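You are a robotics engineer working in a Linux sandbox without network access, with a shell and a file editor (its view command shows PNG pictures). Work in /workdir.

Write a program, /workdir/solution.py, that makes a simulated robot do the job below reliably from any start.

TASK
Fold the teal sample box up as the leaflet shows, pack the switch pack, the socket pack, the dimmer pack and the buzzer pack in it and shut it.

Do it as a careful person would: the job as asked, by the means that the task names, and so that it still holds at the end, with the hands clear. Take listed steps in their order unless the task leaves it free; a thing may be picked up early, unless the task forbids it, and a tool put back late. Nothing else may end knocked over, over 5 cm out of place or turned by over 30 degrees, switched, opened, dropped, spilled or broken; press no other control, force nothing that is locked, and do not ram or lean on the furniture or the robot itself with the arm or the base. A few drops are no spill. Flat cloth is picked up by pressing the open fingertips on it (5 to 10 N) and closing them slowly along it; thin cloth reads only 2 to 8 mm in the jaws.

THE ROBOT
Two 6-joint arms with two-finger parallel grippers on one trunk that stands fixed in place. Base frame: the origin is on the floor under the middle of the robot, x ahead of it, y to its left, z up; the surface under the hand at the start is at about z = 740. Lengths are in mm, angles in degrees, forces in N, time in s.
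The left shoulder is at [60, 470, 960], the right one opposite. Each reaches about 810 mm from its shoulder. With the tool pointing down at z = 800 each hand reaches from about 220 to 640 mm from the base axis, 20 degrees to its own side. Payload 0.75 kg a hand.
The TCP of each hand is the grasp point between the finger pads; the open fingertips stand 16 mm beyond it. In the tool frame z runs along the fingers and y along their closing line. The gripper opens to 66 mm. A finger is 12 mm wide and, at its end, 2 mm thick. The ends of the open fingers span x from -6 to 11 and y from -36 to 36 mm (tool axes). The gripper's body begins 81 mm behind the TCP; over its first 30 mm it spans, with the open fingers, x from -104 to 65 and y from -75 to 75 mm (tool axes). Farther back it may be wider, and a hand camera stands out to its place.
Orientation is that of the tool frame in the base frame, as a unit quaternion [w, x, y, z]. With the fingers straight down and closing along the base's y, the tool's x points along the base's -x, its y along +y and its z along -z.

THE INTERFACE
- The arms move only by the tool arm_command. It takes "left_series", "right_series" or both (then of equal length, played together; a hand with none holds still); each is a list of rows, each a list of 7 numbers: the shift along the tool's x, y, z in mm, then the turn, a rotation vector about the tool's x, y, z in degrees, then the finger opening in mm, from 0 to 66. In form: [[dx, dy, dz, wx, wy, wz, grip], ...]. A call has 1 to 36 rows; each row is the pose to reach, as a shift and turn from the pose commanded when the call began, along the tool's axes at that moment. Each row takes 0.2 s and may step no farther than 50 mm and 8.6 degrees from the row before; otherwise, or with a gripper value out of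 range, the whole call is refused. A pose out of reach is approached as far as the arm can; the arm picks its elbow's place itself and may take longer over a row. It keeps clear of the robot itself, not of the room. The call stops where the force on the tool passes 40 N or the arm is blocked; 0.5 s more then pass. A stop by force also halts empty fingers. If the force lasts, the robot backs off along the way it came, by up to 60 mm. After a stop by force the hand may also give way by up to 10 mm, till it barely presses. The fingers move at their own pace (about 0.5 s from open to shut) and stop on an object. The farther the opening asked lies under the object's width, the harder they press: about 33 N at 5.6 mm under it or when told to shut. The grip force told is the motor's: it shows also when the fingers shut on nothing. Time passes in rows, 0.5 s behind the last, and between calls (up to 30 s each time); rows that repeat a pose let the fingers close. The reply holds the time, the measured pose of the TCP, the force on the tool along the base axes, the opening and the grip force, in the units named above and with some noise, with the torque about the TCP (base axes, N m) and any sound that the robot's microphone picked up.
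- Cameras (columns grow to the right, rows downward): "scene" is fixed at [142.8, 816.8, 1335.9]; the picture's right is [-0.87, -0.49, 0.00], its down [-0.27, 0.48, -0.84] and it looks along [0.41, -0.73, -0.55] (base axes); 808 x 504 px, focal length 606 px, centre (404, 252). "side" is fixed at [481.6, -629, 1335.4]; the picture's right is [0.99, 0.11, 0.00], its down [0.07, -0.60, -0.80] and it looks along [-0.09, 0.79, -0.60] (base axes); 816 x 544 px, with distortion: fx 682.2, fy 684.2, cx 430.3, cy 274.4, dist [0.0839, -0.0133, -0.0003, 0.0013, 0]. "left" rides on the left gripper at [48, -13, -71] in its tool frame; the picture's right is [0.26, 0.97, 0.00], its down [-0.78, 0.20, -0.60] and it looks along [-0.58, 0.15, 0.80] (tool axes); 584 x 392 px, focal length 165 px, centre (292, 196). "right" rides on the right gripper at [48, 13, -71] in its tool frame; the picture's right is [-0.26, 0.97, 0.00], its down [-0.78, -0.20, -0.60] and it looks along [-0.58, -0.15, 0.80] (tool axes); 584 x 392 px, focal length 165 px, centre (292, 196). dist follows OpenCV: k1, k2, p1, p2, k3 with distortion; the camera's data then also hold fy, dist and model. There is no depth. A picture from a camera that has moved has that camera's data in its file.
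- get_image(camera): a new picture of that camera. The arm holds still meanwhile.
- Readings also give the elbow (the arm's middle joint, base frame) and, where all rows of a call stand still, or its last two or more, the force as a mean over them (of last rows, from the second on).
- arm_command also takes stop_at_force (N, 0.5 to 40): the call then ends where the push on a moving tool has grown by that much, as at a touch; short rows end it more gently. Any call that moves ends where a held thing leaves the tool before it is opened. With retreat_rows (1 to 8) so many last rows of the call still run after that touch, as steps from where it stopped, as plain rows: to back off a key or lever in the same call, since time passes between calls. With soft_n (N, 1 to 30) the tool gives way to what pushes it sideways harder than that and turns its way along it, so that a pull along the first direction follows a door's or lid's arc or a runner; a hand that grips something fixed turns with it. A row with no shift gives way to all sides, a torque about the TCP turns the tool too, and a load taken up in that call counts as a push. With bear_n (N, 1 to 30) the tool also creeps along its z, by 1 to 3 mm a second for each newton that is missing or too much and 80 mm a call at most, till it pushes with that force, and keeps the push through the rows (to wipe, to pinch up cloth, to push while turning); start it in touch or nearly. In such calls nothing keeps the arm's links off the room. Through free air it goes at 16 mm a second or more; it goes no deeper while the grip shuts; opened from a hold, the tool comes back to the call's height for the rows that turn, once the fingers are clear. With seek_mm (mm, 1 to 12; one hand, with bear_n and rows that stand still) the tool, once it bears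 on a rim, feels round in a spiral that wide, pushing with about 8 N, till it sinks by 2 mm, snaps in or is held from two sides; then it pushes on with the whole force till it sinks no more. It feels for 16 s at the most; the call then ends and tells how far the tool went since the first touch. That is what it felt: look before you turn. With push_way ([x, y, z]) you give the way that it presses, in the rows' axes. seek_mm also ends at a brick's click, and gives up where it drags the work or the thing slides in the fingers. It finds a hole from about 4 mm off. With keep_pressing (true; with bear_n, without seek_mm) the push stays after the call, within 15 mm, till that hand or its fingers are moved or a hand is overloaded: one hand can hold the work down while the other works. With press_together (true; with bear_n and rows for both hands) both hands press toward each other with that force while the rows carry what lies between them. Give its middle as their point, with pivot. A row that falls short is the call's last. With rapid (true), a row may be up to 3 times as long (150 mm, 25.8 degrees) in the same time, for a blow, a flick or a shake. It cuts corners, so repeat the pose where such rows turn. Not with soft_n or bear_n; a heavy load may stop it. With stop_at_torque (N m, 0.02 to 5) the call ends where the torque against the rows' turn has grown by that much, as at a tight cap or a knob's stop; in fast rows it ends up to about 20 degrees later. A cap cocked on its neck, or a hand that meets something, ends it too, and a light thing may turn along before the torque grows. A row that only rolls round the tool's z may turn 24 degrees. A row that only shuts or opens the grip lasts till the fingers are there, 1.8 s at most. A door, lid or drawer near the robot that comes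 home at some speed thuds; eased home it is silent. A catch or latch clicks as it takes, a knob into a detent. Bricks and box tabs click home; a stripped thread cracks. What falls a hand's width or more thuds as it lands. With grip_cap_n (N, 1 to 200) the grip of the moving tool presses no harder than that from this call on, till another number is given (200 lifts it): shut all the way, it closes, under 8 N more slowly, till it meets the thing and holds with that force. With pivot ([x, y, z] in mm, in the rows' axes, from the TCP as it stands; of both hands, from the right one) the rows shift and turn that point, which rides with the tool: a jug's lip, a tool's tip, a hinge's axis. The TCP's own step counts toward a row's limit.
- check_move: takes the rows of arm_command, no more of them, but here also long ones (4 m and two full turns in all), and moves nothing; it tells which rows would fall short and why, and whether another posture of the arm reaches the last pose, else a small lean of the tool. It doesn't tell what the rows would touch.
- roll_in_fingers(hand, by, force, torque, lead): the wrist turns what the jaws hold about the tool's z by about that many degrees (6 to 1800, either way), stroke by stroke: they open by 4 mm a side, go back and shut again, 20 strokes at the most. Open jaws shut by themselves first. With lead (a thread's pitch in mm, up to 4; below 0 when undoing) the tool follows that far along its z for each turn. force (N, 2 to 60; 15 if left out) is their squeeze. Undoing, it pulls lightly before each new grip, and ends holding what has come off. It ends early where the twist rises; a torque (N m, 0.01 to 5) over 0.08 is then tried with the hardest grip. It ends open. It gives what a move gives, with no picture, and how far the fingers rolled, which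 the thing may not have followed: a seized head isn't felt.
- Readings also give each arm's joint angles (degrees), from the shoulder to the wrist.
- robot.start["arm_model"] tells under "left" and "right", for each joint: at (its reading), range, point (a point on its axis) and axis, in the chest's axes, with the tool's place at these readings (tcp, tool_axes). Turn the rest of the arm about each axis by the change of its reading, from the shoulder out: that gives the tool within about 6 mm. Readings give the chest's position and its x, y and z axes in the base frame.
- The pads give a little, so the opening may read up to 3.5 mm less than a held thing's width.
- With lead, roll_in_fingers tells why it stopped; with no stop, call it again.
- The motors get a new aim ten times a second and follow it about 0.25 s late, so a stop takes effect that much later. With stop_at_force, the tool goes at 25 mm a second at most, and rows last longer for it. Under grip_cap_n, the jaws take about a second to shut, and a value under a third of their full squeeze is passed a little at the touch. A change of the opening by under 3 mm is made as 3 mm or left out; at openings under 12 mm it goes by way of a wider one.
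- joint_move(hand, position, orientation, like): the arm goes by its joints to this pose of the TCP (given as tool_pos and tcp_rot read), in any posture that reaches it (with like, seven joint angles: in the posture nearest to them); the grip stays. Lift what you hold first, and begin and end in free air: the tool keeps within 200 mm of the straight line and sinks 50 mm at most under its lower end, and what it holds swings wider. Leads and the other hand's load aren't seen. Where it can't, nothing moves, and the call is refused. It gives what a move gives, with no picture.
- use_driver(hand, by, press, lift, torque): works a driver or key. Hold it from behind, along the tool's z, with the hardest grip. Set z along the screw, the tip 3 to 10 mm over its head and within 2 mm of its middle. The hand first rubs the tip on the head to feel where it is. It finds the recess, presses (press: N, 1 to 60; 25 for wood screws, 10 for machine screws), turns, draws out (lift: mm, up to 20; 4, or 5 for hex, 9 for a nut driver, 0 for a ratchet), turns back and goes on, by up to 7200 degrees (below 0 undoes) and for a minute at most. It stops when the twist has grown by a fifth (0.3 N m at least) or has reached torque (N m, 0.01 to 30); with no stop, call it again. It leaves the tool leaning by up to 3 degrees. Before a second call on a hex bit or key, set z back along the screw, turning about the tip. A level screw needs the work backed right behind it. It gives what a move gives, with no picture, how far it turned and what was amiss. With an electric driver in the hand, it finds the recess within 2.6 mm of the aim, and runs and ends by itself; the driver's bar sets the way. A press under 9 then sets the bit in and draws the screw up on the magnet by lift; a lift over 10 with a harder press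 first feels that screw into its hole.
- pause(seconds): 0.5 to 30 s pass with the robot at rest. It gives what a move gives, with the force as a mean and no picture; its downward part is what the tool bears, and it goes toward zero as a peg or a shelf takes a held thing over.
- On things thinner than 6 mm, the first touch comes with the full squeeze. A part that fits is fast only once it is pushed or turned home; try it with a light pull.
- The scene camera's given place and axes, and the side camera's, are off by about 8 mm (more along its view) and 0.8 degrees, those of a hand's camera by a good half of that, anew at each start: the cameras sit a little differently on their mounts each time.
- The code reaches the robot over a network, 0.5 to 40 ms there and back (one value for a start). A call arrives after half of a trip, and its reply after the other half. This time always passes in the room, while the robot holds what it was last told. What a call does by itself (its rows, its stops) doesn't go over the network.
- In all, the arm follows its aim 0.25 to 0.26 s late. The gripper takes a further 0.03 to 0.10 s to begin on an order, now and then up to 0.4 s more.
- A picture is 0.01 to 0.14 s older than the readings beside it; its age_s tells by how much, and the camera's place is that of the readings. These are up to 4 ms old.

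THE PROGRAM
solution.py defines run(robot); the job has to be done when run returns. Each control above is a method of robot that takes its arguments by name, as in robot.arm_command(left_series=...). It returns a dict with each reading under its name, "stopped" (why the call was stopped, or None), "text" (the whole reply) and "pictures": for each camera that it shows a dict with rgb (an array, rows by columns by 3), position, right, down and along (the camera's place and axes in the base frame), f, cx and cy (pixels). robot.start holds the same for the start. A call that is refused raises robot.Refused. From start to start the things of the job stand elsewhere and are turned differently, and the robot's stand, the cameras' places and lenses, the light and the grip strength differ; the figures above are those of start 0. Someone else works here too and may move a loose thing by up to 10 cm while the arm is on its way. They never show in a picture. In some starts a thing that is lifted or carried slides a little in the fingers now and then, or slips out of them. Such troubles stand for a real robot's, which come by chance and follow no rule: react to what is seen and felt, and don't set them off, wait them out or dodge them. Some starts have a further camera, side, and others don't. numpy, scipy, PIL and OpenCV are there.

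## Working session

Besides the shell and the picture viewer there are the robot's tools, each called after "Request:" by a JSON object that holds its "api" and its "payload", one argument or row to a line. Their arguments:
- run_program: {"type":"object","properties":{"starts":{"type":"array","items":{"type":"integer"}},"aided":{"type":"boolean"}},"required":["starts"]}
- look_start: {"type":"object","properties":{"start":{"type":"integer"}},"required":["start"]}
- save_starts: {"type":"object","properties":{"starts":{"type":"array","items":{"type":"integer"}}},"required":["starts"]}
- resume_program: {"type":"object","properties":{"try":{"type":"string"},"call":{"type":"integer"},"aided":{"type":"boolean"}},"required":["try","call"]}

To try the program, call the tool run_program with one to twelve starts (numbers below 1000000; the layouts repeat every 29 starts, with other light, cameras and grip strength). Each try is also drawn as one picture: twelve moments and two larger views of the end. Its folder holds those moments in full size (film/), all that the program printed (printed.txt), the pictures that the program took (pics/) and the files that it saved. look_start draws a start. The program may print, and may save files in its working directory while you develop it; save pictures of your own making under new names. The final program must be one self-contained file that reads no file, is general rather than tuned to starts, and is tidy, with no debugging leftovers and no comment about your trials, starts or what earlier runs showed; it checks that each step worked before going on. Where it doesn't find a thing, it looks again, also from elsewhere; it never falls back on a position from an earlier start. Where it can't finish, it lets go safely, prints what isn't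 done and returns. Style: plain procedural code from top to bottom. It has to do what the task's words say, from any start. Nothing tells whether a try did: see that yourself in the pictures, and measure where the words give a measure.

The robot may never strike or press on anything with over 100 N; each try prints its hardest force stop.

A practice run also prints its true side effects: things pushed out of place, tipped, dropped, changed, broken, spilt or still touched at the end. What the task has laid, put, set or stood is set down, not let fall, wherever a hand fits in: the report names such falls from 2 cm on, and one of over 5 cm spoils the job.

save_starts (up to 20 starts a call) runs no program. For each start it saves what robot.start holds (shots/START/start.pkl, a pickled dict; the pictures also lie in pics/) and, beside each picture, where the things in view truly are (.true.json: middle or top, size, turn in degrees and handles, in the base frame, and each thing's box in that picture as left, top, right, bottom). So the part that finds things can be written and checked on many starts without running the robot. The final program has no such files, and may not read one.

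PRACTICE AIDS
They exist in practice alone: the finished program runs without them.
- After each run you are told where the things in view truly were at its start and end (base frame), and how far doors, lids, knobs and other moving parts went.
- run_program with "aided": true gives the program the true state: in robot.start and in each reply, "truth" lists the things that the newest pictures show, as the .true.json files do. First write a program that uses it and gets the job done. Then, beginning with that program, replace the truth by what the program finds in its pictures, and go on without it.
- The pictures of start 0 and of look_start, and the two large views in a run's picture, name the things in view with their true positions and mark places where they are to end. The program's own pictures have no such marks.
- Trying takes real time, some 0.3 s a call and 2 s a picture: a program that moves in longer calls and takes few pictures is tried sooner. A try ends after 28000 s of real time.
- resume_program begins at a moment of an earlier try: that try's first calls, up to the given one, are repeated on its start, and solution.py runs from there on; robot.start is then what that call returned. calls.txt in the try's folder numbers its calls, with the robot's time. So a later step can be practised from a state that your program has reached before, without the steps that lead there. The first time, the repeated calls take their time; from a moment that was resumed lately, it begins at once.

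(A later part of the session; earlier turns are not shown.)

Request:
{"api": "run_program", "payload": {
  "starts": [1,11,15,24,0,2,4,5,13,23,25,28],
  "aided": true
}}

```text
start 1: the program ran to its end; ended at 1256 s after 787 calls; force stops 1, the hardest at 40 N; side effects: none; picture: runs/063_start1/film.png
truly, at the start (base frame, mm): teal sample box middle [368.0, 171.0, 741.0], turned -19.0 degrees; switch pack middle [454.0, -152.0, 755.0], turned -85.0 degrees; teal sample box inside top [368.0, 172.0, 743.0], turned -19.0 degrees; socket pack middle [346.0, -218.0, 755.0], turned -96.0 degrees; dimmer pack middle [400.0, -311.0, 755.0], turned -65.0 degrees; buzzer pack middle [342.0, -131.0, 755.0], turned -145.0 degrees; teal sample box inner wall middle [318.0, 28.0, 741.0], turned to -0.0 degrees (shut 90.0, open 0.0); teal sample box wall top middle [327.0, 55.0, 741.0], turned to -0.0 degrees (shut 90.0, open 0.0); teal sample box front wall middle [337.0, 82.0, 741.0], turned to -0.0 degrees (shut 90.0, open 0.0); teal sample box left front ear middle [233.0, 117.0, 741.0], turned to -0.0 degrees (shut 90.0, open 0.0); teal sample box right front ear middle [439.0, 45.0, 741.0], turned to -0.0 degrees (shut 90.0, open 0.0); teal sample box left side middle [265.0, 207.0, 741.0], turned to -0.0 degrees (shut 90.0, open 0.0); teal sample box right side middle [471.0, 134.0, 741.0], turned to -0.0 degrees (shut 90.0, open 0.0); teal sample box back wall middle [399.0, 260.0, 741.0], turned to -0.0 degrees (shut 90.0, open 0.0); teal sample box left back ear middle [296.0, 295.0, 741.0], turned to 0.0 degrees (shut 90.0, open 0.0); teal sample box right back ear middle [501.0, 223.0, 741.0], turned to 0.0 degrees (shut 90.0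, open 0.0)
truly, at the end (base frame, mm): teal sample box middle [444.0, 150.0, 741.0], turned 16.0 degrees; switch pack middle [468.0, 193.0, 758.0], turned 15.0 degrees; teal sample box inside top [444.0, 151.0, 743.0], turned 16.0 degrees; socket pack middle [409.0, 126.0, 758.0], turned -168.0 degrees; dimmer pack middle [401.0, 175.0, 758.0], turned 15.0 degrees; buzzer pack middle [481.0, 143.0, 758.0], turned 15.0 degrees; teal sample box left back ear middle [373.0, 198.0, 767.0], turned to 89.6 degrees (shut 90.0, open 0.0); teal sample box back wall middle [426.0, 216.0, 767.0], turned to 89.7 degrees (shut 90.0, open 0.0); teal sample box lid middle [443.0, 155.0, 790.0], turned to 91.6 degrees (shut 90.0, open 0.0); teal sample box right back ear middle [481.0, 228.0, 767.0], turned to 89.6 degrees (shut 90.0, open 0.0); teal sample box left lid wing middle [369.0, 131.0, 771.0], turned to 96.1 degrees (shut 90.0, open 0.0); teal sample box left side middle [363.0, 127.0, 767.0], turned to 89.3 degrees (shut 90.0, open 0.0); teal sample box right lid wing middle [519.0, 173.0, 771.0], turned to 95.4 degrees (shut 90.0, open 0.0); teal sample box right side middle [526.0, 172.0, 767.0], turned to 89.3 degrees (shut 90.0, open 0.0); teal sample box wall top middle [462.0, 86.0, 792.0], turned to 84.3 degrees (shut 90.0, open 0.0); teal sample box left front ear middle [409.0, 71.0, 767.0], turned to 89.6 degrees (shut 90.0, open 0.0)
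truly, parts that move: teal sample box inner wall turns from 90 (shut) to 0 (open) degrees: -0 at the start, -0 to 131.4 on the way, 94.8 at the end; teal sample box wall top turns from 90 (shut) to 0 (open) degrees: -0 at the start, -0.2 to 85.3 on the way, 84.3 at the end; teal sample box front wall turns from 90 (shut) to 0 (open) degrees: -0 at the start, -9.3 to 91.6 on the way, 89.4 at the end; teal sample box left front ear turns from 90 (shut) to 0 (open) degrees: -0 at the start, -13 to 151.1 on the way, 89.6 at the end; teal sample box right front ear turns from 90 (shut) to 0 (open) degrees: -0 at the start, -15.2 to 150.1 on the way, 89.6 at the end; teal sample box left side turns from 90 (shut) to 0 (open) degrees: -0 at the start, -0 to 141.2 on the way, 89.3 at the end; teal sample box right side turns from 90 (shut) to 0 (open) degrees: -0 at the start, -0 to 142.2 on the way, 89.3 at the end; teal sample box back wall turns from 90 (shut) to 0 (open) degrees: -0 at the start, -1.4 to 90.5 on the way, 89.7 at the end
0:28/84s 1:232/355s 2:258/410s 3:283/466s 4:305/520s 5:315/548s 6:420/690s 7:441/731s 8:638/1012s 9:671/1069s 10:702/1112s 11:735/1156s 12:755/1197s 13:785/1249s cpu 73 LS=89 RS=89 LF=90 LB=90 RB=90 WT=84 BW=90 LID=92 LW=96 RW=95

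start 11: the program ran to its end; ended at 1080 s after 696 calls; force stops 2, the hardest at 43 N; side effects: none; picture: runs/063_start11/film.png
truly, at the start (base frame, mm): teal sample box middle [396.0, 187.0, 741.0], turned -44.0 degrees; switch pack middle [486.0, -136.0, 755.0], turned 10.0 degrees; teal sample box inside top [397.0, 188.0, 743.0], turned -44.0 degrees; socket pack middle [633.0, -119.0, 755.0], turned -146.0 degrees; dimmer pack middle [498.0, -38.0, 755.0], turned 129.0 degrees; buzzer pack middle [382.0, -122.0, 755.0], turned 162.0 degrees; teal sample box front wall middle [331.0, 118.0, 741.0], turned to -0.0 degrees (shut 90.0, open 0.0); teal sample box left front ear middle [251.0, 193.0, 741.0], turned to -0.0 degrees (shut 90.0, open 0.0); teal sample box wall top middle [311.0, 98.0, 741.0], turned to -0.0 degrees (shut 90.0, open 0.0); teal sample box right front ear middle [409.0, 43.0, 741.0], turned to -0.0 degrees (shut 90.0, open 0.0); teal sample box inner wall middle [292.0, 78.0, 741.0], turned to -0.0 degrees (shut 90.0, open 0.0); teal sample box left side middle [317.0, 262.0, 741.0], turned to -0.0 degrees (shut 90.0, open 0.0); teal sample box right side middle [475.0, 111.0, 741.0], turned to -0.0 degrees (shut 90.0, open 0.0); teal sample box back wall middle [461.0, 255.0, 741.0], turned to -0.0 degrees (shut 90.0, open 0.0); teal sample box left back ear middle [382.0, 330.0, 741.0], turned to 0.0 degrees (shut 90.0, open 0.0); teal sample box right back ear middle [539.0, 179.0, 741.0], turned to 0.0 degrees (shut 90.0, open 0.0)
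truly, at the end (base frame, mm): teal sample box middle [332.0, 84.0, 741.0], turned -16.0 degrees; switch pack middle [370.0, 55.0, 758.0], turned -15.0 degrees; teal sample box inside top [333.0, 86.0, 743.0], turned -16.0 degrees; dimmer pack middle [302.0, 130.0, 758.0], turned 161.0 degrees; buzzer pack middle [373.0, 106.0, 758.0], turned 164.0 degrees; teal sample box left back ear middle [296.0, 163.0, 767.0], turned to 89.5 degrees (shut 90.0, open 0.0); teal sample box back wall middle [352.0, 151.0, 767.0], turned to 88.9 degrees (shut 90.0, open 0.0); teal sample box left lid wing middle [258.0, 109.0, 771.0], turned to 92.6 degrees (shut 90.0, open 0.0); teal sample box lid middle [334.0, 90.0, 790.0], turned to 92.6 degrees (shut 90.0, open 0.0); teal sample box right back ear middle [405.0, 132.0, 767.0], turned to 89.5 degrees (shut 90.0, open 0.0); teal sample box left side middle [251.0, 107.0, 767.0], turned to 89.4 degrees (shut 90.0, open 0.0); teal sample box right lid wing middle [408.0, 66.0, 771.0], turned to 96.6 degrees (shut 90.0, open 0.0); teal sample box right side middle [413.0, 61.0, 767.0], turned to 89.4 degrees (shut 90.0, open 0.0); teal sample box wall top middle [314.0, 20.0, 792.0], turned to 84.5 degrees (shut 90.0, open 0.0); teal sample box left front ear middle [262.0, 36.0, 767.0], turned to 89.6 degrees (shut 90.0, open 0.0); teal sample box lid flap middle [316.0, 28.0, 768.0], turned to 87.4 degrees (shut 90.0, open 0.0)
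truly, parts that move: teal sample box front wall turns from 90 (shut) to 0 (open) degrees: -0 at the start, -8.1 to 90.8 on the way, 89.4 at the end; teal sample box left front ear turns from 90 (shut) to 0 (open) degrees: -0 at the start, -9.7 to 152.7 on the way, 89.6 at the end; teal sample box wall top turns from 90 (shut) to 0 (open) degrees: -0 at the start, -0.1 to 85.3 on the way, 84.5 at the end; teal sample box right front ear turns from 90 (shut) to 0 (open) degrees: -0 at the start, -17.4 to 151 on the way, 89.6 at the end; teal sample box inner wall turns from 90 (shut) to 0 (open) degrees: -0 at the start, -0 to 126.6 on the way, 94.6 at the end; teal sample box left side turns from 90 (shut) to 0 (open) degrees: -0 at the start, -0 to 139.6 on the way, 89.4 at the end; teal sample box right side turns from 90 (shut) to 0 (open) degrees: -0 at the start, -0 to 142.7 on the way, 89.4 at the end; teal sample box back wall turns from 90 (shut) to 0 (open) degrees: -0 at the start, -2.7 to 90.6 on the way, 88.9 at the end
0:26/72s 1:202/324s 2:218/362s 3:237/400s 4:247/429s 5:264/475s 6:391/652s 7:405/682s 8:574/914s 9:592/936s 10:620/970s 11:647/996s 12:666/1024s 13:694/1072s cpu 64 LS=89 RS=89 LF=90 LB=90 RB=90 WT=84 BW=89 LID=93 LW=93 RW=97

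start 15: the program ran to its end; ended at 1189 s after 758 calls; force stops 1, the hardest at 40 N; side effects: none; picture: runs/063_start15/film.png
truly, at the start (base frame, mm): teal sample box middle [428.0, 32.0, 741.0], turned 34.0 degrees; switch pack middle [422.0, -308.0, 755.0], turned 155.0 degrees; teal sample box inside top [427.0, 33.0, 743.0], turned 34.0 degrees; socket pack middle [342.0, -206.0, 755.0], turned -26.0 degrees; dimmer pack middle [493.0, -193.0, 755.0], turned -6.0 degrees; buzzer pack middle [269.0, -98.0, 755.0], turned -138.0 degrees; teal sample box back wall middle [376.0, 111.0, 741.0], turned to -0.0 degrees (shut 90.0, open 0.0); teal sample box left back ear middle [286.0, 50.0, 741.0], turned to 0.0 degrees (shut 90.0, open 0.0); teal sample box lid middle [327.0, 185.0, 741.0], turned to -0.0 degrees (shut 90.0, open 0.0); teal sample box left lid wing middle [243.0, 133.0, 741.0], turned to 0.0 degrees (shut 90.0, open 0.0); teal sample box left side middle [337.0, -28.0, 741.0], turned to -0.0 degrees (shut 90.0, open 0.0); teal sample box right back ear middle [467.0, 170.0, 741.0], turned to 0.0 degrees (shut 90.0, open 0.0); teal sample box right lid wing middle [407.0, 241.0, 741.0], turned to 0.0 degrees (shut 90.0, open 0.0); teal sample box right side middle [519.0, 92.0, 741.0], turned to -0.0 degrees (shut 90.0, open 0.0); teal sample box lid flap middle [280.0, 255.0, 741.0], turned to 0.0 degrees (shut 90.0, open 0.0); teal sample box front wall middle [480.0, -47.0, 741.0], turned to -0.0 degrees (shut 90.0, open 0.0)
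truly, at the end (base frame, mm): teal sample box middle [386.0, 126.0, 741.0], turned 1.0 degrees; switch pack middle [352.0, 106.0, 758.0], turned -179.0 degrees; teal sample box inside top [386.0, 128.0, 743.0], turned 1.0 degrees; socket pack middle [350.0, 163.0, 758.0], turned 1.0 degrees; dimmer pack middle [418.0, 164.0, 758.0], turned 0.0 degrees; buzzer pack middle [419.0, 110.0, 758.0], turned -179.0 degrees; teal sample box left back ear middle [329.0, 191.0, 767.0], turned to 89.6 degrees (shut 90.0, open 0.0); teal sample box back wall middle [385.0, 195.0, 767.0], turned to 89.9 degrees (shut 90.0, open 0.0); teal sample box lid middle [386.0, 131.0, 789.0], turned to 92.0 degrees (shut 90.0, open 0.0); teal sample box right back ear middle [441.0, 193.0, 767.0], turned to 89.6 degrees (shut 90.0, open 0.0); teal sample box left lid wing middle [308.0, 127.0, 771.0], turned to 93.3 degrees (shut 90.0, open 0.0); teal sample box left side middle [302.0, 124.0, 767.0], turned to 89.4 degrees (shut 90.0, open 0.0); teal sample box right lid wing middle [464.0, 131.0, 771.0], turned to 96.4 degrees (shut 90.0, open 0.0); teal sample box right side middle [470.0, 128.0, 767.0], turned to 89.4 degrees (shut 90.0, open 0.0); teal sample box wall top middle [388.0, 60.0, 792.0], turned to 87.4 degrees (shut 90.0, open 0.0); teal sample box left front ear middle [333.0, 59.0, 767.0], turned to 89.6 degrees (shut 90.0, open 0.0)
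truly, parts that move: teal sample box back wall turns from 90 (shut) to 0 (open) degrees: -0 at the start, -1.5 to 90.5 on the way, 89.9 at the end; teal sample box left back ear turns from 90 (shut) to 0 (open) degrees: 0 at the start, -12.6 to 154.6 on the way, 89.6 at the end; teal sample box lid turns from 90 (shut) to 0 (open) degrees: -0 at the start, -0.7 to 92 on the way, 92 at the end; teal sample box left lid wing turns from 90 (shut) to 0 (open) degrees: 0 at the start, 0 to 172 on the way, 93.3 at the end; teal sample box left side turns from 90 (shut) to 0 (open) degrees: -0 at the start, -0 to 140.5 on the way, 89.4 at the end; teal sample box right back ear turns from 90 (shut) to 0 (open) degrees: 0 at the start, -12.7 to 158 on the way, 89.6 at the end; teal sample box right lid wing turns from 90 (shut) to 0 (open) degrees: 0 at the start, -0.1 to 172 on the way, 96.4 at the end; teal sample box right side turns from 90 (shut) to 0 (open) degrees: -0 at the start, -0 to 141 on the way, 89.4 at the end
0:29/84s 1:191/302s 2:208/340s 3:237/408s 4:255/455s 5:265/484s 6:357/612s 7:380/655s 8:607/971s 9:627/1000s 10:658/1044s 11:692/1088s 12:727/1133s 13:756/1182s cpu 70 LS=89 RS=89 LF=90 LB=90 RB=90 WT=87 BW=90 LID=92 LW=93 RW=96

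start 24: the program ran to its end; ended at 1172 s after 766 calls; force stops 2, the hardest at 40 N; side effects: none; picture: runs/063_start24/film.png
truly, at the start (base frame, mm): teal sample box middle [463.0, 141.0, 741.0], turned -16.0 degrees; switch pack middle [474.0, -118.0, 755.0], turned -156.0 degrees; teal sample box inside top [464.0, 143.0, 743.0], turned -16.0 degrees; socket pack middle [571.0, -191.0, 755.0], turned 66.0 degrees; dimmer pack middle [625.0, -110.0, 755.0], turned 161.0 degrees; buzzer pack middle [451.0, -264.0, 755.0], turned 24.0 degrees; teal sample box left side middle [358.0, 172.0, 741.0], turned to -0.0 degrees (shut 90.0, open 0.0); teal sample box left front ear middle [332.0, 80.0, 741.0], turned to -0.0 degrees (shut 90.0, open 0.0); teal sample box left back ear middle [385.0, 262.0, 741.0], turned to 0.0 degrees (shut 90.0, open 0.0); teal sample box front wall middle [437.0, 51.0, 741.0], turned to -0.0 degrees (shut 90.0, open 0.0); teal sample box back wall middle [489.0, 232.0, 741.0], turned to -0.0 degrees (shut 90.0, open 0.0); teal sample box wall top middle [429.0, 23.0, 741.0], turned to -0.0 degrees (shut 90.0, open 0.0); teal sample box inner wall middle [421.0, -3.0, 741.0], turned to -0.0 degrees (shut 90.0, open 0.0); teal sample box left lid wing middle [421.0, 348.0, 741.0], turned to 0.0 degrees (shut 90.0, open 0.0); teal sample box right side middle [568.0, 111.0, 741.0], turned to -0.0 degrees (shut 90.0, open 0.0); teal sample box lid middle [514.0, 317.0, 741.0], turned to -0.0 degrees (shut 90.0, open 0.0)
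truly, at the end (base frame, mm): teal sample box middle [387.0, 51.0, 741.0], turned -15.0 degrees; switch pack middle [343.0, 41.0, 758.0], turned 166.0 degrees; teal sample box inside top [387.0, 53.0, 743.0], turned -15.0 degrees; socket pack middle [409.0, 19.0, 758.0], turned 164.0 degrees; dimmer pack middle [355.0, 93.0, 758.0], turned 162.0 degrees; buzzer pack middle [427.0, 73.0, 758.0], turned -15.0 degrees; teal sample box left back ear middle [349.0, 130.0, 767.0], turned to 89.6 degrees (shut 90.0, open 0.0); teal sample box back wall middle [404.0, 118.0, 767.0], turned to 90.0 degrees (shut 90.0, open 0.0); teal sample box left lid wing middle [312.0, 74.0, 770.0], turned to 94.2 degrees (shut 90.0, open 0.0); teal sample box left side middle [305.0, 73.0, 767.0], turned to 89.4 degrees (shut 90.0, open 0.0); teal sample box lid middle [388.0, 56.0, 789.0], turned to 92.6 degrees (shut 90.0, open 0.0); teal sample box right back ear middle [458.0, 101.0, 767.0], turned to 89.6 degrees (shut 90.0, open 0.0); teal sample box wall top middle [369.0, -12.0, 792.0], turned to 84.5 degrees (shut 90.0, open 0.0); teal sample box front wall middle [369.0, -16.0, 767.0], turned to 89.4 degrees (shut 90.0, open 0.0); teal sample box inner wall middle [370.0, -9.0, 768.0], turned to 94.6 degrees (shut 90.0, open 0.0); teal sample box lid flap middle [371.0, -5.0, 765.0], turned to 87.6 degrees (shut 90.0, open 0.0)
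truly, parts that move: teal sample box left side turns from 90 (shut) to 0 (open) degrees: -0 at the start, -0 to 140.7 on the way, 89.4 at the end; teal sample box left front ear turns from 90 (shut) to 0 (open) degrees: -0 at the start, -11.5 to 154.1 on the way, 89.6 at the end; teal sample box left back ear turns from 90 (shut) to 0 (open) degrees: 0 at the start, -11.5 to 158.5 on the way, 89.6 at the end; teal sample box front wall turns from 90 (shut) to 0 (open) degrees: -0 at the start, -14.7 to 90.8 on the way, 89.4 at the end; teal sample box back wall turns from 90 (shut) to 0 (open) degrees: -0 at the start, -0.8 to 90.5 on the way, 90 at the end; teal sample box wall top turns from 90 (shut) to 0 (open) degrees: -0 at the start, -0.2 to 84.5 on the way, 84.5 at the end; teal sample box inner wall turns from 90 (shut) to 0 (open) degrees: -0 at the start, -0 to 123.6 on the way, 94.6 at the end; teal sample box left lid wing turns from 90 (shut) to 0 (open) degrees: 0 at the start, 0 to 172 on the way, 94.2 at the end
0:28/75s 1:238/364s 2:254/398s 3:282/458s 4:301/504s 5:320/551s 6:453/727s 7:477/772s 8:652/1011s 9:672/1030s 10:686/1050s 11:718/1093s 12:736/1117s 13:764/1163s cpu 65 LS=89 LB=90 RB=90 FW=89 WT=84 IW=95 BW=90 LID=93 LW=94 FL=88

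start 0: the program ran to its end; ended at 1270 s after 816 calls; force stops 0; side effects: none; picture: runs/063_start0/film.png
truly, at the start (base frame, mm): teal sample box middle [437.0, 186.0, 741.0], turned -22.0 degrees; switch pack middle [524.0, -194.0, 755.0], turned -146.0 degrees; teal sample box inside top [438.0, 188.0, 743.0], turned -22.0 degrees; socket pack middle [400.0, -72.0, 755.0], turned 160.0 degrees; dimmer pack middle [495.0, -100.0, 755.0], turned -83.0 degrees; buzzer pack middle [597.0, -123.0, 755.0], turned 86.0 degrees; teal sample box front wall middle [402.0, 99.0, 741.0], turned to -0.0 degrees (shut 90.0, open 0.0); teal sample box wall top middle [391.0, 72.0, 741.0], turned to -0.0 degrees (shut 90.0, open 0.0); teal sample box left front ear middle [301.0, 139.0, 741.0], turned to -0.0 degrees (shut 90.0, open 0.0); teal sample box left side middle [336.0, 227.0, 741.0], turned to -0.0 degrees (shut 90.0, open 0.0); teal sample box inner wall middle [381.0, 46.0, 741.0], turned to 0.0 degrees (shut 90.0, open 0.0); teal sample box right front ear middle [503.0, 57.0, 741.0], turned to -0.0 degrees (shut 90.0, open 0.0); teal sample box right side middle [539.0, 145.0, 741.0], turned to -0.0 degrees (shut 90.0, open 0.0); teal sample box back wall middle [473.0, 273.0, 741.0], turned to -0.0 degrees (shut 90.0, open 0.0); teal sample box left back ear middle [371.0, 314.0, 741.0], turned to 0.0 degrees (shut 90.0, open 0.0); teal sample box right back ear middle [574.0, 232.0, 741.0], turned to 0.0 degrees (shut 90.0, open 0.0)
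truly, at the end (base frame, mm): teal sample box middle [383.0, 140.0, 741.0], turned 1.0 degrees; switch pack middle [346.0, 125.0, 758.0], turned -180.0 degrees; teal sample box inside top [383.0, 141.0, 743.0], turned 1.0 degrees; socket pack middle [341.0, 176.0, 758.0], turned -180.0 degrees; dimmer pack middle [414.0, 176.0, 758.0], turned 0.0 degrees; buzzer pack middle [417.0, 123.0, 758.0], turned -179.0 degrees; teal sample box left back ear middle [326.0, 205.0, 767.0], turned to 89.6 degrees (shut 90.0, open 0.0); teal sample box back wall middle [382.0, 209.0, 767.0], turned to 90.0 degrees (shut 90.0, open 0.0); teal sample box lid middle [383.0, 145.0, 789.0], turned to 92.2 degrees (shut 90.0, open 0.0); teal sample box right back ear middle [438.0, 206.0, 767.0], turned to 89.6 degrees (shut 90.0, open 0.0); teal sample box left lid wing middle [305.0, 141.0, 770.0], turned to 95.8 degrees (shut 90.0, open 0.0); teal sample box left side middle [299.0, 139.0, 767.0], turned to 89.4 degrees (shut 90.0, open 0.0); teal sample box right lid wing middle [460.0, 143.0, 770.0], turned to 96.7 degrees (shut 90.0, open 0.0); teal sample box wall top middle [384.0, 74.0, 792.0], turned to 88.6 degrees (shut 90.0, open 0.0); teal sample box right side middle [467.0, 141.0, 767.0], turned to 89.4 degrees (shut 90.0, open 0.0); teal sample box left front ear middle [329.0, 73.0, 767.0], turned to 89.6 degrees (shut 90.0, open 0.0)
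truly, parts that move: teal sample box front wall turns from 90 (shut) to 0 (open) degrees: -0 at the start, -3.6 to 91.2 on the way, 89.4 at the end; teal sample box wall top turns from 90 (shut) to 0 (open) degrees: -0 at the start, -0.1 to 90 on the way, 88.6 at the end; teal sample box left front ear turns from 90 (shut) to 0 (open) degrees: -0 at the start, -11.6 to 147.3 on the way, 89.6 at the end; teal sample box left side turns from 90 (shut) to 0 (open) degrees: -0 at the start, -0 to 140.7 on the way, 89.4 at the end; teal sample box inner wall turns from 90 (shut) to 0 (open) degrees: 0 at the start, 0 to 122.4 on the way, 90.6 at the end; teal sample box right front ear turns from 90 (shut) to 0 (open) degrees: -0 at the start, -18.8 to 156.6 on the way, 89.6 at the end; teal sample box right side turns from 90 (shut) to 0 (open) degrees: -0 at the start, -0 to 143.7 on the way, 89.4 at the end; teal sample box back wall turns from 90 (shut) to 0 (open) degrees: -0 at the start, -0.9 to 90.7 on the way, 90 at the end
0:28/76s 1:204/307s 2:232/369s 3:251/409s 4:261/436s 5:271/466s 6:456/732s 7:479/774s 8:630/985s 9:663/1034s 10:711/1091s 11:749/1156s 12:784/1213s 13:814/1264s cpu 65 LS=89 RS=89 LF=90 LB=90 RB=90 WT=89 BW=90 LID=92 LW=96 RW=97

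start 2: the program ran to its end; ended at 1228 s after 794 calls; force stops 1, the hardest at 55 N; side effects: none; picture: runs/063_start2/film.png
truly, at the start (base frame, mm): teal sample box middle [394.0, 111.0, 741.0], turned 22.0 degrees; switch pack middle [307.0, -350.0, 755.0], turned 97.0 degrees; teal sample box inside top [393.0, 112.0, 743.0], turned 22.0 degrees; socket pack middle [347.0, -122.0, 755.0], turned -64.0 degrees; dimmer pack middle [502.0, -128.0, 755.0], turned 98.0 degrees; buzzer pack middle [269.0, -130.0, 755.0], turned 4.0 degrees; teal sample box left side middle [293.0, 69.0, 741.0], turned to -0.0 degrees (shut 90.0, open 0.0); teal sample box left front ear middle [329.0, -18.0, 741.0], turned to -0.0 degrees (shut 90.0, open 0.0); teal sample box front wall middle [430.0, 24.0, 741.0], turned to -0.0 degrees (shut 90.0, open 0.0); teal sample box wall top middle [441.0, -3.0, 741.0], turned to -0.0 degrees (shut 90.0, open 0.0); teal sample box left back ear middle [258.0, 156.0, 741.0], turned to 0.0 degrees (shut 90.0, open 0.0); teal sample box inner wall middle [451.0, -29.0, 741.0], turned to -0.0 degrees (shut 90.0, open 0.0); teal sample box back wall middle [358.0, 198.0, 741.0], turned to -0.0 degrees (shut 90.0, open 0.0); teal sample box right side middle [495.0, 152.0, 741.0], turned to -0.0 degrees (shut 90.0, open 0.0); teal sample box right front ear middle [531.0, 64.0, 741.0], turned to -0.0 degrees (shut 90.0, open 0.0); teal sample box right back ear middle [459.0, 239.0, 741.0], turned to 0.0 degrees (shut 90.0, open 0.0)
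truly, at the end (base frame, mm): teal sample box middle [373.0, 132.0, 741.0], turned -8.0 degrees; switch pack middle [336.0, 116.0, 758.0], turned -8.0 degrees; teal sample box inside top [373.0, 134.0, 743.0], turned -8.0 degrees; socket pack middle [411.0, 163.0, 758.0], turned -9.0 degrees; dimmer pack middle [343.0, 172.0, 758.0], turned 172.0 degrees; buzzer pack middle [404.0, 110.0, 758.0], turned -8.0 degrees; teal sample box left back ear middle [326.0, 205.0, 767.0], turned to 89.5 degrees (shut 90.0, open 0.0); teal sample box back wall middle [382.0, 201.0, 767.0], turned to 89.0 degrees (shut 90.0, open 0.0); teal sample box left lid wing middle [294.0, 146.0, 771.0], turned to 89.7 degrees (shut 90.0, open 0.0); teal sample box lid middle [373.0, 138.0, 790.0], turned to 92.7 degrees (shut 90.0, open 0.0); teal sample box left side middle [289.0, 143.0, 767.0], turned to 89.4 degrees (shut 90.0, open 0.0); teal sample box right back ear middle [437.0, 190.0, 767.0], turned to 89.5 degrees (shut 90.0, open 0.0); teal sample box wall top middle [364.0, 66.0, 792.0], turned to 88.9 degrees (shut 90.0, open 0.0); teal sample box right lid wing middle [450.0, 125.0, 771.0], turned to 95.4 degrees (shut 90.0, open 0.0); teal sample box left front ear middle [309.0, 74.0, 767.0], turned to 89.6 degrees (shut 90.0, open 0.0); teal sample box right side middle [456.0, 120.0, 767.0], turned to 89.4 degrees (shut 90.0, open 0.0)
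truly, parts that move: teal sample box left side turns from 90 (shut) to 0 (open) degrees: -0 at the start, -0 to 140.7 on the way, 89.4 at the end; teal sample box left front ear turns from 90 (shut) to 0 (open) degrees: -0 at the start, -11.7 to 151.3 on the way, 89.6 at the end; teal sample box front wall turns from 90 (shut) to 0 (open) degrees: -0 at the start, -1.4 to 90.9 on the way, 89.4 at the end; teal sample box wall top turns from 90 (shut) to 0 (open) degrees: -0 at the start, -0.2 to 90.3 on the way, 88.9 at the end; teal sample box left back ear turns from 90 (shut) to 0 (open) degrees: 0 at the start, -11.7 to 158.5 on the way, 89.5 at the end; teal sample box inner wall turns from 90 (shut) to 0 (open) degrees: -0 at the start, -0 to 125.6 on the way, 90.3 at the end; teal sample box back wall turns from 90 (shut) to 0 (open) degrees: -0 at the start, -3.5 to 90.6 on the way, 89 at the end; teal sample box right side turns from 90 (shut) to 0 (open) degrees: -0 at the start, -0 to 140.7 on the way, 89.4 at the end
0:29/78s 1:193/299s 2:208/335s 3:233/391s 4:251/433s 5:262/462s 6:412/659s 7:433/700s 8:619/948s 9:637/973s 10:671/1028s 11:703/1075s 12:737/1130s 13:792/1221s cpu 69 LS=89 RS=89 LF=90 LB=90 RB=90 WT=89 BW=89 LID=93 LW=90 RW=95

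start 4: the program ran to its end; ended at 1236 s after 802 calls; force stops 4, the hardest at 55 N; side effects: none; picture: runs/063_start4/film.png
truly, at the start (base frame, mm): teal sample box middle [367.0, 97.0, 741.0], turned -29.0 degrees; switch pack middle [255.0, -189.0, 755.0], turned 59.0 degrees; teal sample box inside top [368.0, 98.0, 743.0], turned -29.0 degrees; socket pack middle [567.0, -92.0, 755.0], turned -30.0 degrees; dimmer pack middle [454.0, -104.0, 755.0], turned 127.0 degrees; buzzer pack middle [438.0, -244.0, 755.0], turned 99.0 degrees; teal sample box front wall middle [322.0, 14.0, 741.0], turned to -0.0 degrees (shut 90.0, open 0.0); teal sample box left side middle [272.0, 149.0, 741.0], turned to -0.0 degrees (shut 90.0, open 0.0); teal sample box back wall middle [413.0, 179.0, 741.0], turned to -0.0 degrees (shut 90.0, open 0.0); teal sample box wall top middle [308.0, -11.0, 741.0], turned to -0.0 degrees (shut 90.0, open 0.0); teal sample box left front ear middle [226.0, 66.0, 741.0], turned to -0.0 degrees (shut 90.0, open 0.0); teal sample box right side middle [463.0, 44.0, 741.0], turned to -0.0 degrees (shut 90.0, open 0.0); teal sample box left back ear middle [317.0, 231.0, 741.0], turned to 0.0 degrees (shut 90.0, open 0.0); teal sample box inner wall middle [295.0, -35.0, 741.0], turned to -0.0 degrees (shut 90.0, open 0.0); teal sample box right front ear middle [417.0, -39.0, 741.0], turned to -0.0 degrees (shut 90.0, open 0.0); teal sample box right back ear middle [508.0, 126.0, 741.0], turned to 0.0 degrees (shut 90.0, open 0.0)
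truly, at the end (base frame, mm): teal sample box middle [374.0, 129.0, 741.0], turned -10.0 degrees; switch pack middle [335.0, 119.0, 758.0], turned -11.0 degrees; teal sample box inside top [374.0, 131.0, 743.0], turned -10.0 degrees; socket pack middle [344.0, 172.0, 758.0], turned -10.0 degrees; dimmer pack middle [411.0, 159.0, 758.0], turned 168.0 degrees; buzzer pack middle [403.0, 107.0, 758.0], turned 168.0 degrees; teal sample box left back ear middle [331.0, 204.0, 767.0], turned to 89.4 degrees (shut 90.0, open 0.0); teal sample box back wall middle [387.0, 198.0, 767.0], turned to 87.5 degrees (shut 90.0, open 0.0); teal sample box left lid wing middle [298.0, 148.0, 771.0], turned to 92.6 degrees (shut 90.0, open 0.0); teal sample box lid middle [375.0, 136.0, 790.0], turned to 93.6 degrees (shut 90.0, open 0.0); teal sample box left side middle [291.0, 144.0, 767.0], turned to 89.5 degrees (shut 90.0, open 0.0); teal sample box right back ear middle [441.0, 183.0, 767.0], turned to 89.4 degrees (shut 90.0, open 0.0); teal sample box wall top middle [362.0, 64.0, 792.0], turned to 88.9 degrees (shut 90.0, open 0.0); teal sample box right lid wing middle [451.0, 119.0, 771.0], turned to 95.8 degrees (shut 90.0, open 0.0); teal sample box left front ear middle [308.0, 74.0, 767.0], turned to 89.6 degrees (shut 90.0, open 0.0); teal sample box lid flap middle [364.0, 72.0, 768.0], turned to 86.1 degrees (shut 90.0, open 0.0)
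truly, parts that move: teal sample box front wall turns from 90 (shut) to 0 (open) degrees: -0 at the start, -2.4 to 91.6 on the way, 89.4 at the end; teal sample box left side turns from 90 (shut) to 0 (open) degrees: -0 at the start, -0 to 139.5 on the way, 89.5 at the end; teal sample box back wall turns from 90 (shut) to 0 (open) degrees: -0 at the start, -3 to 90.6 on the way, 87.5 at the end; teal sample box wall top turns from 90 (shut) to 0 (open) degrees: -0 at the start, -0.2 to 90.4 on the way, 88.9 at the end; teal sample box left front ear turns from 90 (shut) to 0 (open) degrees: -0 at the start, -10.3 to 153.4 on the way, 89.6 at the end; teal sample box right side turns from 90 (shut) to 0 (open) degrees: -0 at the start, -0 to 141.3 on the way, 89.5 at the end; teal sample box left back ear turns from 90 (shut) to 0 (open) degrees: 0 at the start, -10.4 to 157.7 on the way, 89.4 at the end; teal sample box inner wall turns from 90 (shut) to 0 (open) degrees: -0 at the start, -0 to 120.7 on the way, 90.3 at the end
0:29/83s 1:252/393s 2:269/432s 3:287/470s 4:297/498s 5:307/526s 6:416/681s 7:437/724s 8:629/990s 9:647/1014s 10:706/1085s 11:740/1132s 12:771/1178s 13:800/1228s cpu 62 LS=90 LF=90 LB=89 RB=89 WT=89 BW=88 LID=94 LW=93 RW=96 FL=86

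start 5: the program ran to its end; ended at 1197 s after 746 calls; force stops 1, the hardest at 40 N; side effects: none; picture: runs/063_start5/film.png
truly, at the start (base frame, mm): teal sample box middle [436.0, 237.0, 741.0], turned -8.0 degrees; switch pack middle [529.0, -136.0, 755.0], turned 66.0 degrees; teal sample box inside top [436.0, 238.0, 743.0], turned -8.0 degrees; socket pack middle [390.0, -95.0, 755.0], turned 142.0 degrees; dimmer pack middle [362.0, -213.0, 755.0], turned -118.0 degrees; buzzer pack middle [455.0, -179.0, 755.0], turned -106.0 degrees; teal sample box left front ear middle [314.0, 159.0, 741.0], turned to -0.0 degrees (shut 90.0, open 0.0); teal sample box inner wall middle [414.0, 88.0, 741.0], turned to -0.0 degrees (shut 90.0, open 0.0); teal sample box wall top middle [418.0, 115.0, 741.0], turned to -0.0 degrees (shut 90.0, open 0.0); teal sample box front wall middle [422.0, 143.0, 741.0], turned to -0.0 degrees (shut 90.0, open 0.0); teal sample box left side middle [328.0, 253.0, 741.0], turned to -0.0 degrees (shut 90.0, open 0.0); teal sample box right front ear middle [530.0, 127.0, 741.0], turned to -0.0 degrees (shut 90.0, open 0.0); teal sample box left back ear middle [342.0, 345.0, 741.0], turned to 0.0 degrees (shut 90.0, open 0.0); teal sample box back wall middle [450.0, 330.0, 741.0], turned to -0.0 degrees (shut 90.0, open 0.0); teal sample box right side middle [544.0, 221.0, 741.0], turned to -0.0 degrees (shut 90.0, open 0.0)
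truly, at the end (base frame, mm): teal sample box middle [380.0, 110.0, 741.0], turned 0.0 degrees; switch pack middle [342.0, 91.0, 758.0], turned 180.0 degrees; teal sample box inside top [380.0, 112.0, 743.0], turned 0.0 degrees; socket pack middle [412.0, 144.0, 758.0], turned 179.0 degrees; dimmer pack middle [412.0, 96.0, 758.0], turned -1.0 degrees; buzzer pack middle [344.0, 149.0, 758.0], turned 0.0 degrees; teal sample box left back ear middle [324.0, 176.0, 767.0], turned to 89.6 degrees (shut 90.0, open 0.0); teal sample box back wall middle [380.0, 180.0, 767.0], turned to 90.0 degrees (shut 90.0, open 0.0); teal sample box right back ear middle [436.0, 176.0, 767.0], turned to 89.6 degrees (shut 90.0, open 0.0); teal sample box lid middle [380.0, 115.0, 789.0], turned to 91.9 degrees (shut 90.0, open 0.0); teal sample box left lid wing middle [301.0, 113.0, 771.0], turned to 93.2 degrees (shut 90.0, open 0.0); teal sample box left side middle [296.0, 110.0, 767.0], turned to 89.4 degrees (shut 90.0, open 0.0); teal sample box right lid wing middle [457.0, 113.0, 771.0], turned to 97.3 degrees (shut 90.0, open 0.0); teal sample box right side middle [464.0, 110.0, 767.0], turned to 89.4 degrees (shut 90.0, open 0.0); teal sample box wall top middle [380.0, 44.0, 792.0], turned to 89.0 degrees (shut 90.0, open 0.0); teal sample box left front ear middle [325.0, 45.0, 767.0], turned to 89.6 degrees (shut 90.0, open 0.0)
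truly, parts that move: teal sample box left front ear turns from 90 (shut) to 0 (open) degrees: -0 at the start, -12.8 to 147.8 on the way, 89.6 at the end; teal sample box inner wall turns from 90 (shut) to 0 (open) degrees: -0 at the start, -0 to 126.4 on the way, 90.2 at the end; teal sample box wall top turns from 90 (shut) to 0 (open) degrees: -0 at the start, -0.2 to 91.7 on the way, 89 at the end; teal sample box front wall turns from 90 (shut) to 0 (open) degrees: -0 at the start, -15 to 91.3 on the way, 89.4 at the end; teal sample box left side turns from 90 (shut) to 0 (open) degrees: -0 at the start, -0 to 140.4 on the way, 89.4 at the end; teal sample box right front ear turns from 90 (shut) to 0 (open) degrees: -0 at the start, -16.8 to 156 on the way, 89.6 at the end; teal sample box left back ear turns from 90 (shut) to 0 (open) degrees: 0 at the start, -12.8 to 159.6 on the way, 89.6 at the end; teal sample box back wall turns from 90 (shut) to 0 (open) degrees: -0 at the start, -1 to 90.6 on the way, 90 at the end
0:24/73s 1:199/309s 2:221/363s 3:241/407s 4:259/453s 5:269/482s 6:418/711s 7:442/756s 8:583/958s 9:601/982s 10:648/1038s 11:683/1096s 12:716/1140s 13:744/1190s cpu 72 LS=89 RS=89 LF=90 LB=90 RB=90 WT=89 BW=90 LID=92 LW=93 RW=97

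start 13: the program ran to its end; ended at 1362 s after 843 calls; force stops 0; side effects: none; picture: runs/063_start13/film.png
truly, at the start (base frame, mm): teal sample box middle [321.0, 156.0, 741.0], turned 18.0 degrees; switch pack middle [470.0, -73.0, 755.0], turned 93.0 degrees; teal sample box inside top [320.0, 158.0, 743.0], turned 18.0 degrees; socket pack middle [594.0, 129.0, 755.0], turned 79.0 degrees; dimmer pack middle [521.0, 12.0, 755.0], turned -125.0 degrees; buzzer pack middle [675.0, -152.0, 755.0], turned -156.0 degrees; teal sample box inner wall middle [368.0, 14.0, 741.0], turned to 0.0 degrees (shut 90.0, open 0.0); teal sample box wall top middle [359.0, 40.0, 741.0], turned to -0.0 degrees (shut 90.0, open 0.0); teal sample box left front ear middle [247.0, 32.0, 741.0], turned to -0.0 degrees (shut 90.0, open 0.0); teal sample box front wall middle [350.0, 67.0, 741.0], turned to -0.0 degrees (shut 90.0, open 0.0); teal sample box back wall middle [291.0, 246.0, 741.0], turned to -0.0 degrees (shut 90.0, open 0.0); teal sample box right back ear middle [395.0, 280.0, 741.0], turned to 0.0 degrees (shut 90.0, open 0.0); teal sample box right side middle [424.0, 191.0, 741.0], turned to -0.0 degrees (shut 90.0, open 0.0); leaflet middle [504.0, 434.0, 873.0], turned -61.0 degrees; teal sample box lid middle [263.0, 330.0, 741.0], turned to -0.0 degrees (shut 90.0, open 0.0); teal sample box right lid wing middle [355.0, 364.0, 741.0], turned to 0.0 degrees (shut 90.0, open 0.0)
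truly, at the end (base frame, mm): teal sample box middle [423.0, 22.0, 741.0], turned 17.0 degrees; switch pack middle [391.0, -5.0, 758.0], turned -164.0 degrees; teal sample box inside top [422.0, 24.0, 743.0], turned 17.0 degrees; socket pack middle [449.0, 70.0, 758.0], turned 20.0 degrees; dimmer pack middle [377.0, 48.0, 758.0], turned 17.0 degrees; buzzer pack middle [460.0, 13.0, 758.0], turned -164.0 degrees; leaflet middle [504.0, 434.0, 873.0], turned -61.0 degrees; teal sample box back wall middle [402.0, 88.0, 767.0], turned to 89.8 degrees (shut 90.0, open 0.0); teal sample box left back ear middle [350.0, 69.0, 767.0], turned to 89.6 degrees (shut 90.0, open 0.0); teal sample box left front ear middle [389.0, -57.0, 767.0], turned to 89.6 degrees (shut 90.0, open 0.0); teal sample box wall top middle [442.0, -41.0, 792.0], turned to 82.4 degrees (shut 90.0, open 0.0); teal sample box lid middle [421.0, 27.0, 788.0], turned to 93.2 degrees (shut 90.0, open 0.0); teal sample box front wall middle [443.0, -44.0, 767.0], turned to 89.5 degrees (shut 90.0, open 0.0); teal sample box inner wall middle [441.0, -37.0, 768.0], turned to 96.7 degrees (shut 90.0, open 0.0); teal sample box lid flap middle [440.0, -34.0, 764.0], turned to 86.9 degrees (shut 90.0, open 0.0); teal sample box left side middle [342.0, -3.0, 767.0], turned to 89.5 degrees (shut 90.0, open 0.0)
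truly, parts that move: teal sample box inner wall turns from 90 (shut) to 0 (open) degrees: 0 at the start, 0 to 125.9 on the way, 96.7 at the end; teal sample box wall top turns from 90 (shut) to 0 (open) degrees: -0 at the start, -0.5 to 84.9 on the way, 82.4 at the end; teal sample box left front ear turns from 90 (shut) to 0 (open) degrees: -0 at the start, -11.5 to 154.4 on the way, 89.6 at the end; teal sample box front wall turns from 90 (shut) to 0 (open) degrees: -0 at the start, -9.6 to 90.8 on the way, 89.5 at the end; teal sample box back wall turns from 90 (shut) to 0 (open) degrees: -0 at the start, -10 to 90.5 on the way, 89.8 at the end; teal sample box right back ear turns from 90 (shut) to 0 (open) degrees: 0 at the start, -12.4 to 157.4 on the way, 89.6 at the end; teal sample box right side turns from 90 (shut) to 0 (open) degrees: -0 at the start, -0 to 141 on the way, 89.5 at the end; teal sample box lid turns from 90 (shut) to 0 (open) degrees: -0 at the start, -0.4 to 93.2 on the way, 93.2 at the end
0:29/93s 1:228/354s 2:243/394s 3:267/447s 4:293/513s 5:303/540s 6:429/724s 7:493/862s 8:685/1144s 9:710/1176s 10:734/1205s 11:786/1271s 12:813/1310s 13:841/1356s cpu 79 LF=90 LB=90 RB=90 FW=90 WT=82 IW=97 BW=90 LID=93 FL=87

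start 23: the program ran to its end; ended at 1136 s after 757 calls; force stops 5, the hardest at 40 N; side effects: kit on the floor; kit switch on the floor; kit socket on the floor; picture: runs/063_start23/film.png
truly, at the start (base frame, mm): teal sample box middle [444.0, 230.0, 741.0], turned -27.0 degrees; switch pack middle [374.0, -64.0, 755.0], turned -113.0 degrees; teal sample box inside top [445.0, 231.0, 743.0], turned -27.0 degrees; socket pack middle [371.0, -225.0, 755.0], turned -79.0 degrees; dimmer pack middle [532.0, 7.0, 755.0], turned -112.0 degrees; buzzer pack middle [552.0, -121.0, 755.0], turned 151.0 degrees; teal sample box left front ear middle [304.0, 196.0, 741.0], turned to -0.0 degrees (shut 90.0, open 0.0); teal sample box wall top middle [388.0, 121.0, 741.0], turned to -0.0 degrees (shut 90.0, open 0.0); teal sample box inner wall middle [375.0, 96.0, 741.0], turned to -0.0 degrees (shut 90.0, open 0.0); teal sample box front wall middle [401.0, 146.0, 741.0], turned to -0.0 degrees (shut 90.0, open 0.0); teal sample box left side middle [347.0, 280.0, 741.0], turned to -0.0 degrees (shut 90.0, open 0.0); teal sample box right front ear middle [497.0, 95.0, 741.0], turned to -0.0 degrees (shut 90.0, open 0.0); teal sample box right side middle [541.0, 180.0, 741.0], turned to -0.0 degrees (shut 90.0, open 0.0); teal sample box left back ear middle [391.0, 363.0, 741.0], turned to 0.0 degrees (shut 90.0, open 0.0); teal sample box back wall middle [488.0, 314.0, 741.0], turned to -0.0 degrees (shut 90.0, open 0.0); teal sample box right back ear middle [584.0, 263.0, 741.0], turned to 0.0 degrees (shut 90.0, open 0.0)
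truly, at the end (base frame, mm): switch pack middle [364.0, 257.0, 15.0], turned -132.0 degrees; dimmer pack middle [420.0, 82.0, 755.0], turned -18.0 degrees; buzzer pack middle [405.0, 24.0, 755.0], turned 162.0 degrees
truly, parts that move: teal sample box left front ear turns from 90 (shut) to 0 (open) degrees: -0 at the start, -12.7 to 154.5 on the way, 89.6 at the end; teal sample box wall top turns from 90 (shut) to 0 (open) degrees: -0 at the start, -0.2 to 89.1 on the way, 89.1 at the end; teal sample box inner wall turns from 90 (shut) to 0 (open) degrees: -0 at the start, -0 to 122.7 on the way, 90.1 at the end; teal sample box front wall turns from 90 (shut) to 0 (open) degrees: -0 at the start, -3.6 to 90.9 on the way, 89.4 at the end; teal sample box left side turns from 90 (shut) to 0 (open) degrees: -0 at the start, -0 to 140.9 on the way, 89.1 at the end; teal sample box right front ear turns from 90 (shut) to 0 (open) degrees: -0 at the start, -17.6 to 159.4 on the way, 89.6 at the end; teal sample box right side turns from 90 (shut) to 0 (open) degrees: -0 at the start, -0 to 142.2 on the way, 89.1 at the end; teal sample box left back ear turns from 90 (shut) to 0 (open) degrees: 0 at the start, -12.7 to 159.2 on the way, 85.8 at the end
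0:25/72s 1:226/339s 2:242/379s 3:261/419s 4:272/449s 5:282/478s 6:420/661s 7:433/687s 8:614/938s 9:632/962s 10:671/1011s 11:710/1056s 12:729/1080s Stopped: the box cannot be made out. Not done: shut the lid.
cpu 68

start 25: the program ran to its end; ended at 495 s after 284 calls; force stops 1, the hardest at 40 N; side effects: none; picture: runs/063_start25/film.png
truly, at the start (base frame, mm): teal sample box middle [345.0, 157.0, 741.0], turned 48.0 degrees; switch pack middle [575.0, -242.0, 755.0], turned -52.0 degrees; teal sample box inside top [344.0, 158.0, 743.0], turned 48.0 degrees; socket pack middle [451.0, -154.0, 755.0], turned 45.0 degrees; dimmer pack middle [622.0, -74.0, 755.0], turned -81.0 degrees; buzzer pack middle [622.0, 56.0, 755.0], turned 130.0 degrees; teal sample box right side middle [418.0, 239.0, 741.0], turned to -0.0 degrees (shut 90.0, open 0.0); teal sample box back wall middle [275.0, 220.0, 741.0], turned to -0.0 degrees (shut 90.0, open 0.0); teal sample box right back ear middle [348.0, 301.0, 741.0], turned to 0.0 degrees (shut 90.0, open 0.0); teal sample box front wall middle [415.0, 94.0, 741.0], turned to -0.0 degrees (shut 90.0, open 0.0); teal sample box right front ear middle [489.0, 175.0, 741.0], turned to -0.0 degrees (shut 90.0, open 0.0); teal sample box wall top middle [436.0, 75.0, 741.0], turned to -0.0 degrees (shut 90.0, open 0.0); teal sample box left side middle [272.0, 76.0, 741.0], turned to -0.0 degrees (shut 90.0, open 0.0); leaflet middle [531.0, 371.0, 873.0], turned -40.0 degrees; teal sample box inner wall middle [457.0, 57.0, 741.0], turned to -0.0 degrees (shut 90.0, open 0.0); teal sample box left back ear middle [203.0, 139.0, 741.0], turned to 0.0 degrees (shut 90.0, open 0.0)
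truly, at the end (base frame, mm): teal sample box middle [353.0, 4.0, 742.0], turned 0.0 degrees; switch pack middle [575.0, -242.0, 755.0], turned -52.0 degrees; teal sample box inside top [353.0, 5.0, 743.0], turned 0.0 degrees; socket pack middle [499.0, -177.0, 755.0], turned 31.0 degrees; dimmer pack middle [622.0, -74.0, 755.0], turned -81.0 degrees; buzzer pack middle [622.0, 56.0, 755.0], turned 130.0 degrees; teal sample box lid flap middle [355.0, 271.0, 742.0], turned to 0.0 degrees (shut 90.0, open 0.0); leaflet middle [531.0, 371.0, 873.0], turned -40.0 degrees; teal sample box left lid wing middle [256.0, 190.0, 742.0], turned to 0.8 degrees (shut 90.0, open 0.0); teal sample box lid middle [355.0, 187.0, 742.0], turned to -0.0 degrees (shut 90.0, open 0.0); teal sample box inner wall middle [352.0, -147.0, 742.0], turned to -0.4 degrees (shut 90.0, open 0.0); teal sample box right lid wing middle [453.0, 189.0, 742.0], turned to 0.1 degrees (shut 90.0, open 0.0); teal sample box left back ear middle [266.0, 98.0, 766.0], turned to -1.3 degrees (shut 90.0, open 0.0); teal sample box wall top middle [353.0, -119.0, 742.0], turned to -0.2 degrees (shut 90.0, open 0.0); teal sample box left front ear middle [294.0, -65.0, 771.0], turned to 84.0 degrees (shut 90.0, open 0.0); teal sample box back wall middle [354.0, 98.0, 742.0], turned to 0.0 degrees (shut 90.0, open 0.0)
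truly, parts that move: teal sample box right side turns from 90 (shut) to 0 (open) degrees: -0 at the start, -0 to 141.9 on the way, 79.1 at the end; teal sample box back wall turns from 90 (shut) to 0 (open) degrees: -0 at the start, -5.4 to -0 on the way, 0 at the end; teal sample box right back ear turns from 90 (shut) to 0 (open) degrees: 0 at the start, -14.1 to 0 on the way, -1.1 at the end; teal sample box front wall turns from 90 (shut) to 0 (open) degrees: -0 at the start, -4.5 to 0.8 on the way, 0.2 at the end; teal sample box right front ear turns from 90 (shut) to 0 (open) degrees: -0 at the start, -14.1 to 156.4 on the way, 86.4 at the end; teal sample box wall top turns from 90 (shut) to 0 (open) degrees: -0 at the start, -0.9 to 0.1 on the way, -0.2 at the end; teal sample box left side turns from 90 (shut) to 0 (open) degrees: -0 at the start, -0 to 141.4 on the way, 81.5 at the end; teal sample box inner wall turns from 90 (shut) to 0 (open) degrees: -0 at the start, -0.5 to -0 on the way, -0.4 at the end
0:29/85s 1:191/312s 2:208/351s 3:247/426s Stopped: the box cannot be made out. Not done: turn the left back ear in; turn the right back ear in; roll the front wall over; fold the back wall up; fold the lid's wings and flap; put the switch pack in; put the socket pack in; put the dimmer pack in; put the buzzer pack in; shut the lid.
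cpu 54 LF=84 LB=-1 WT=-0 IW=-0 BW=0 LID=-0 LW=1 RW=0 FL=0

start 28: the program ran to its end; ended at 373 s after 241 calls; force stops 0; side effects: none; picture: runs/063_start28/film.png
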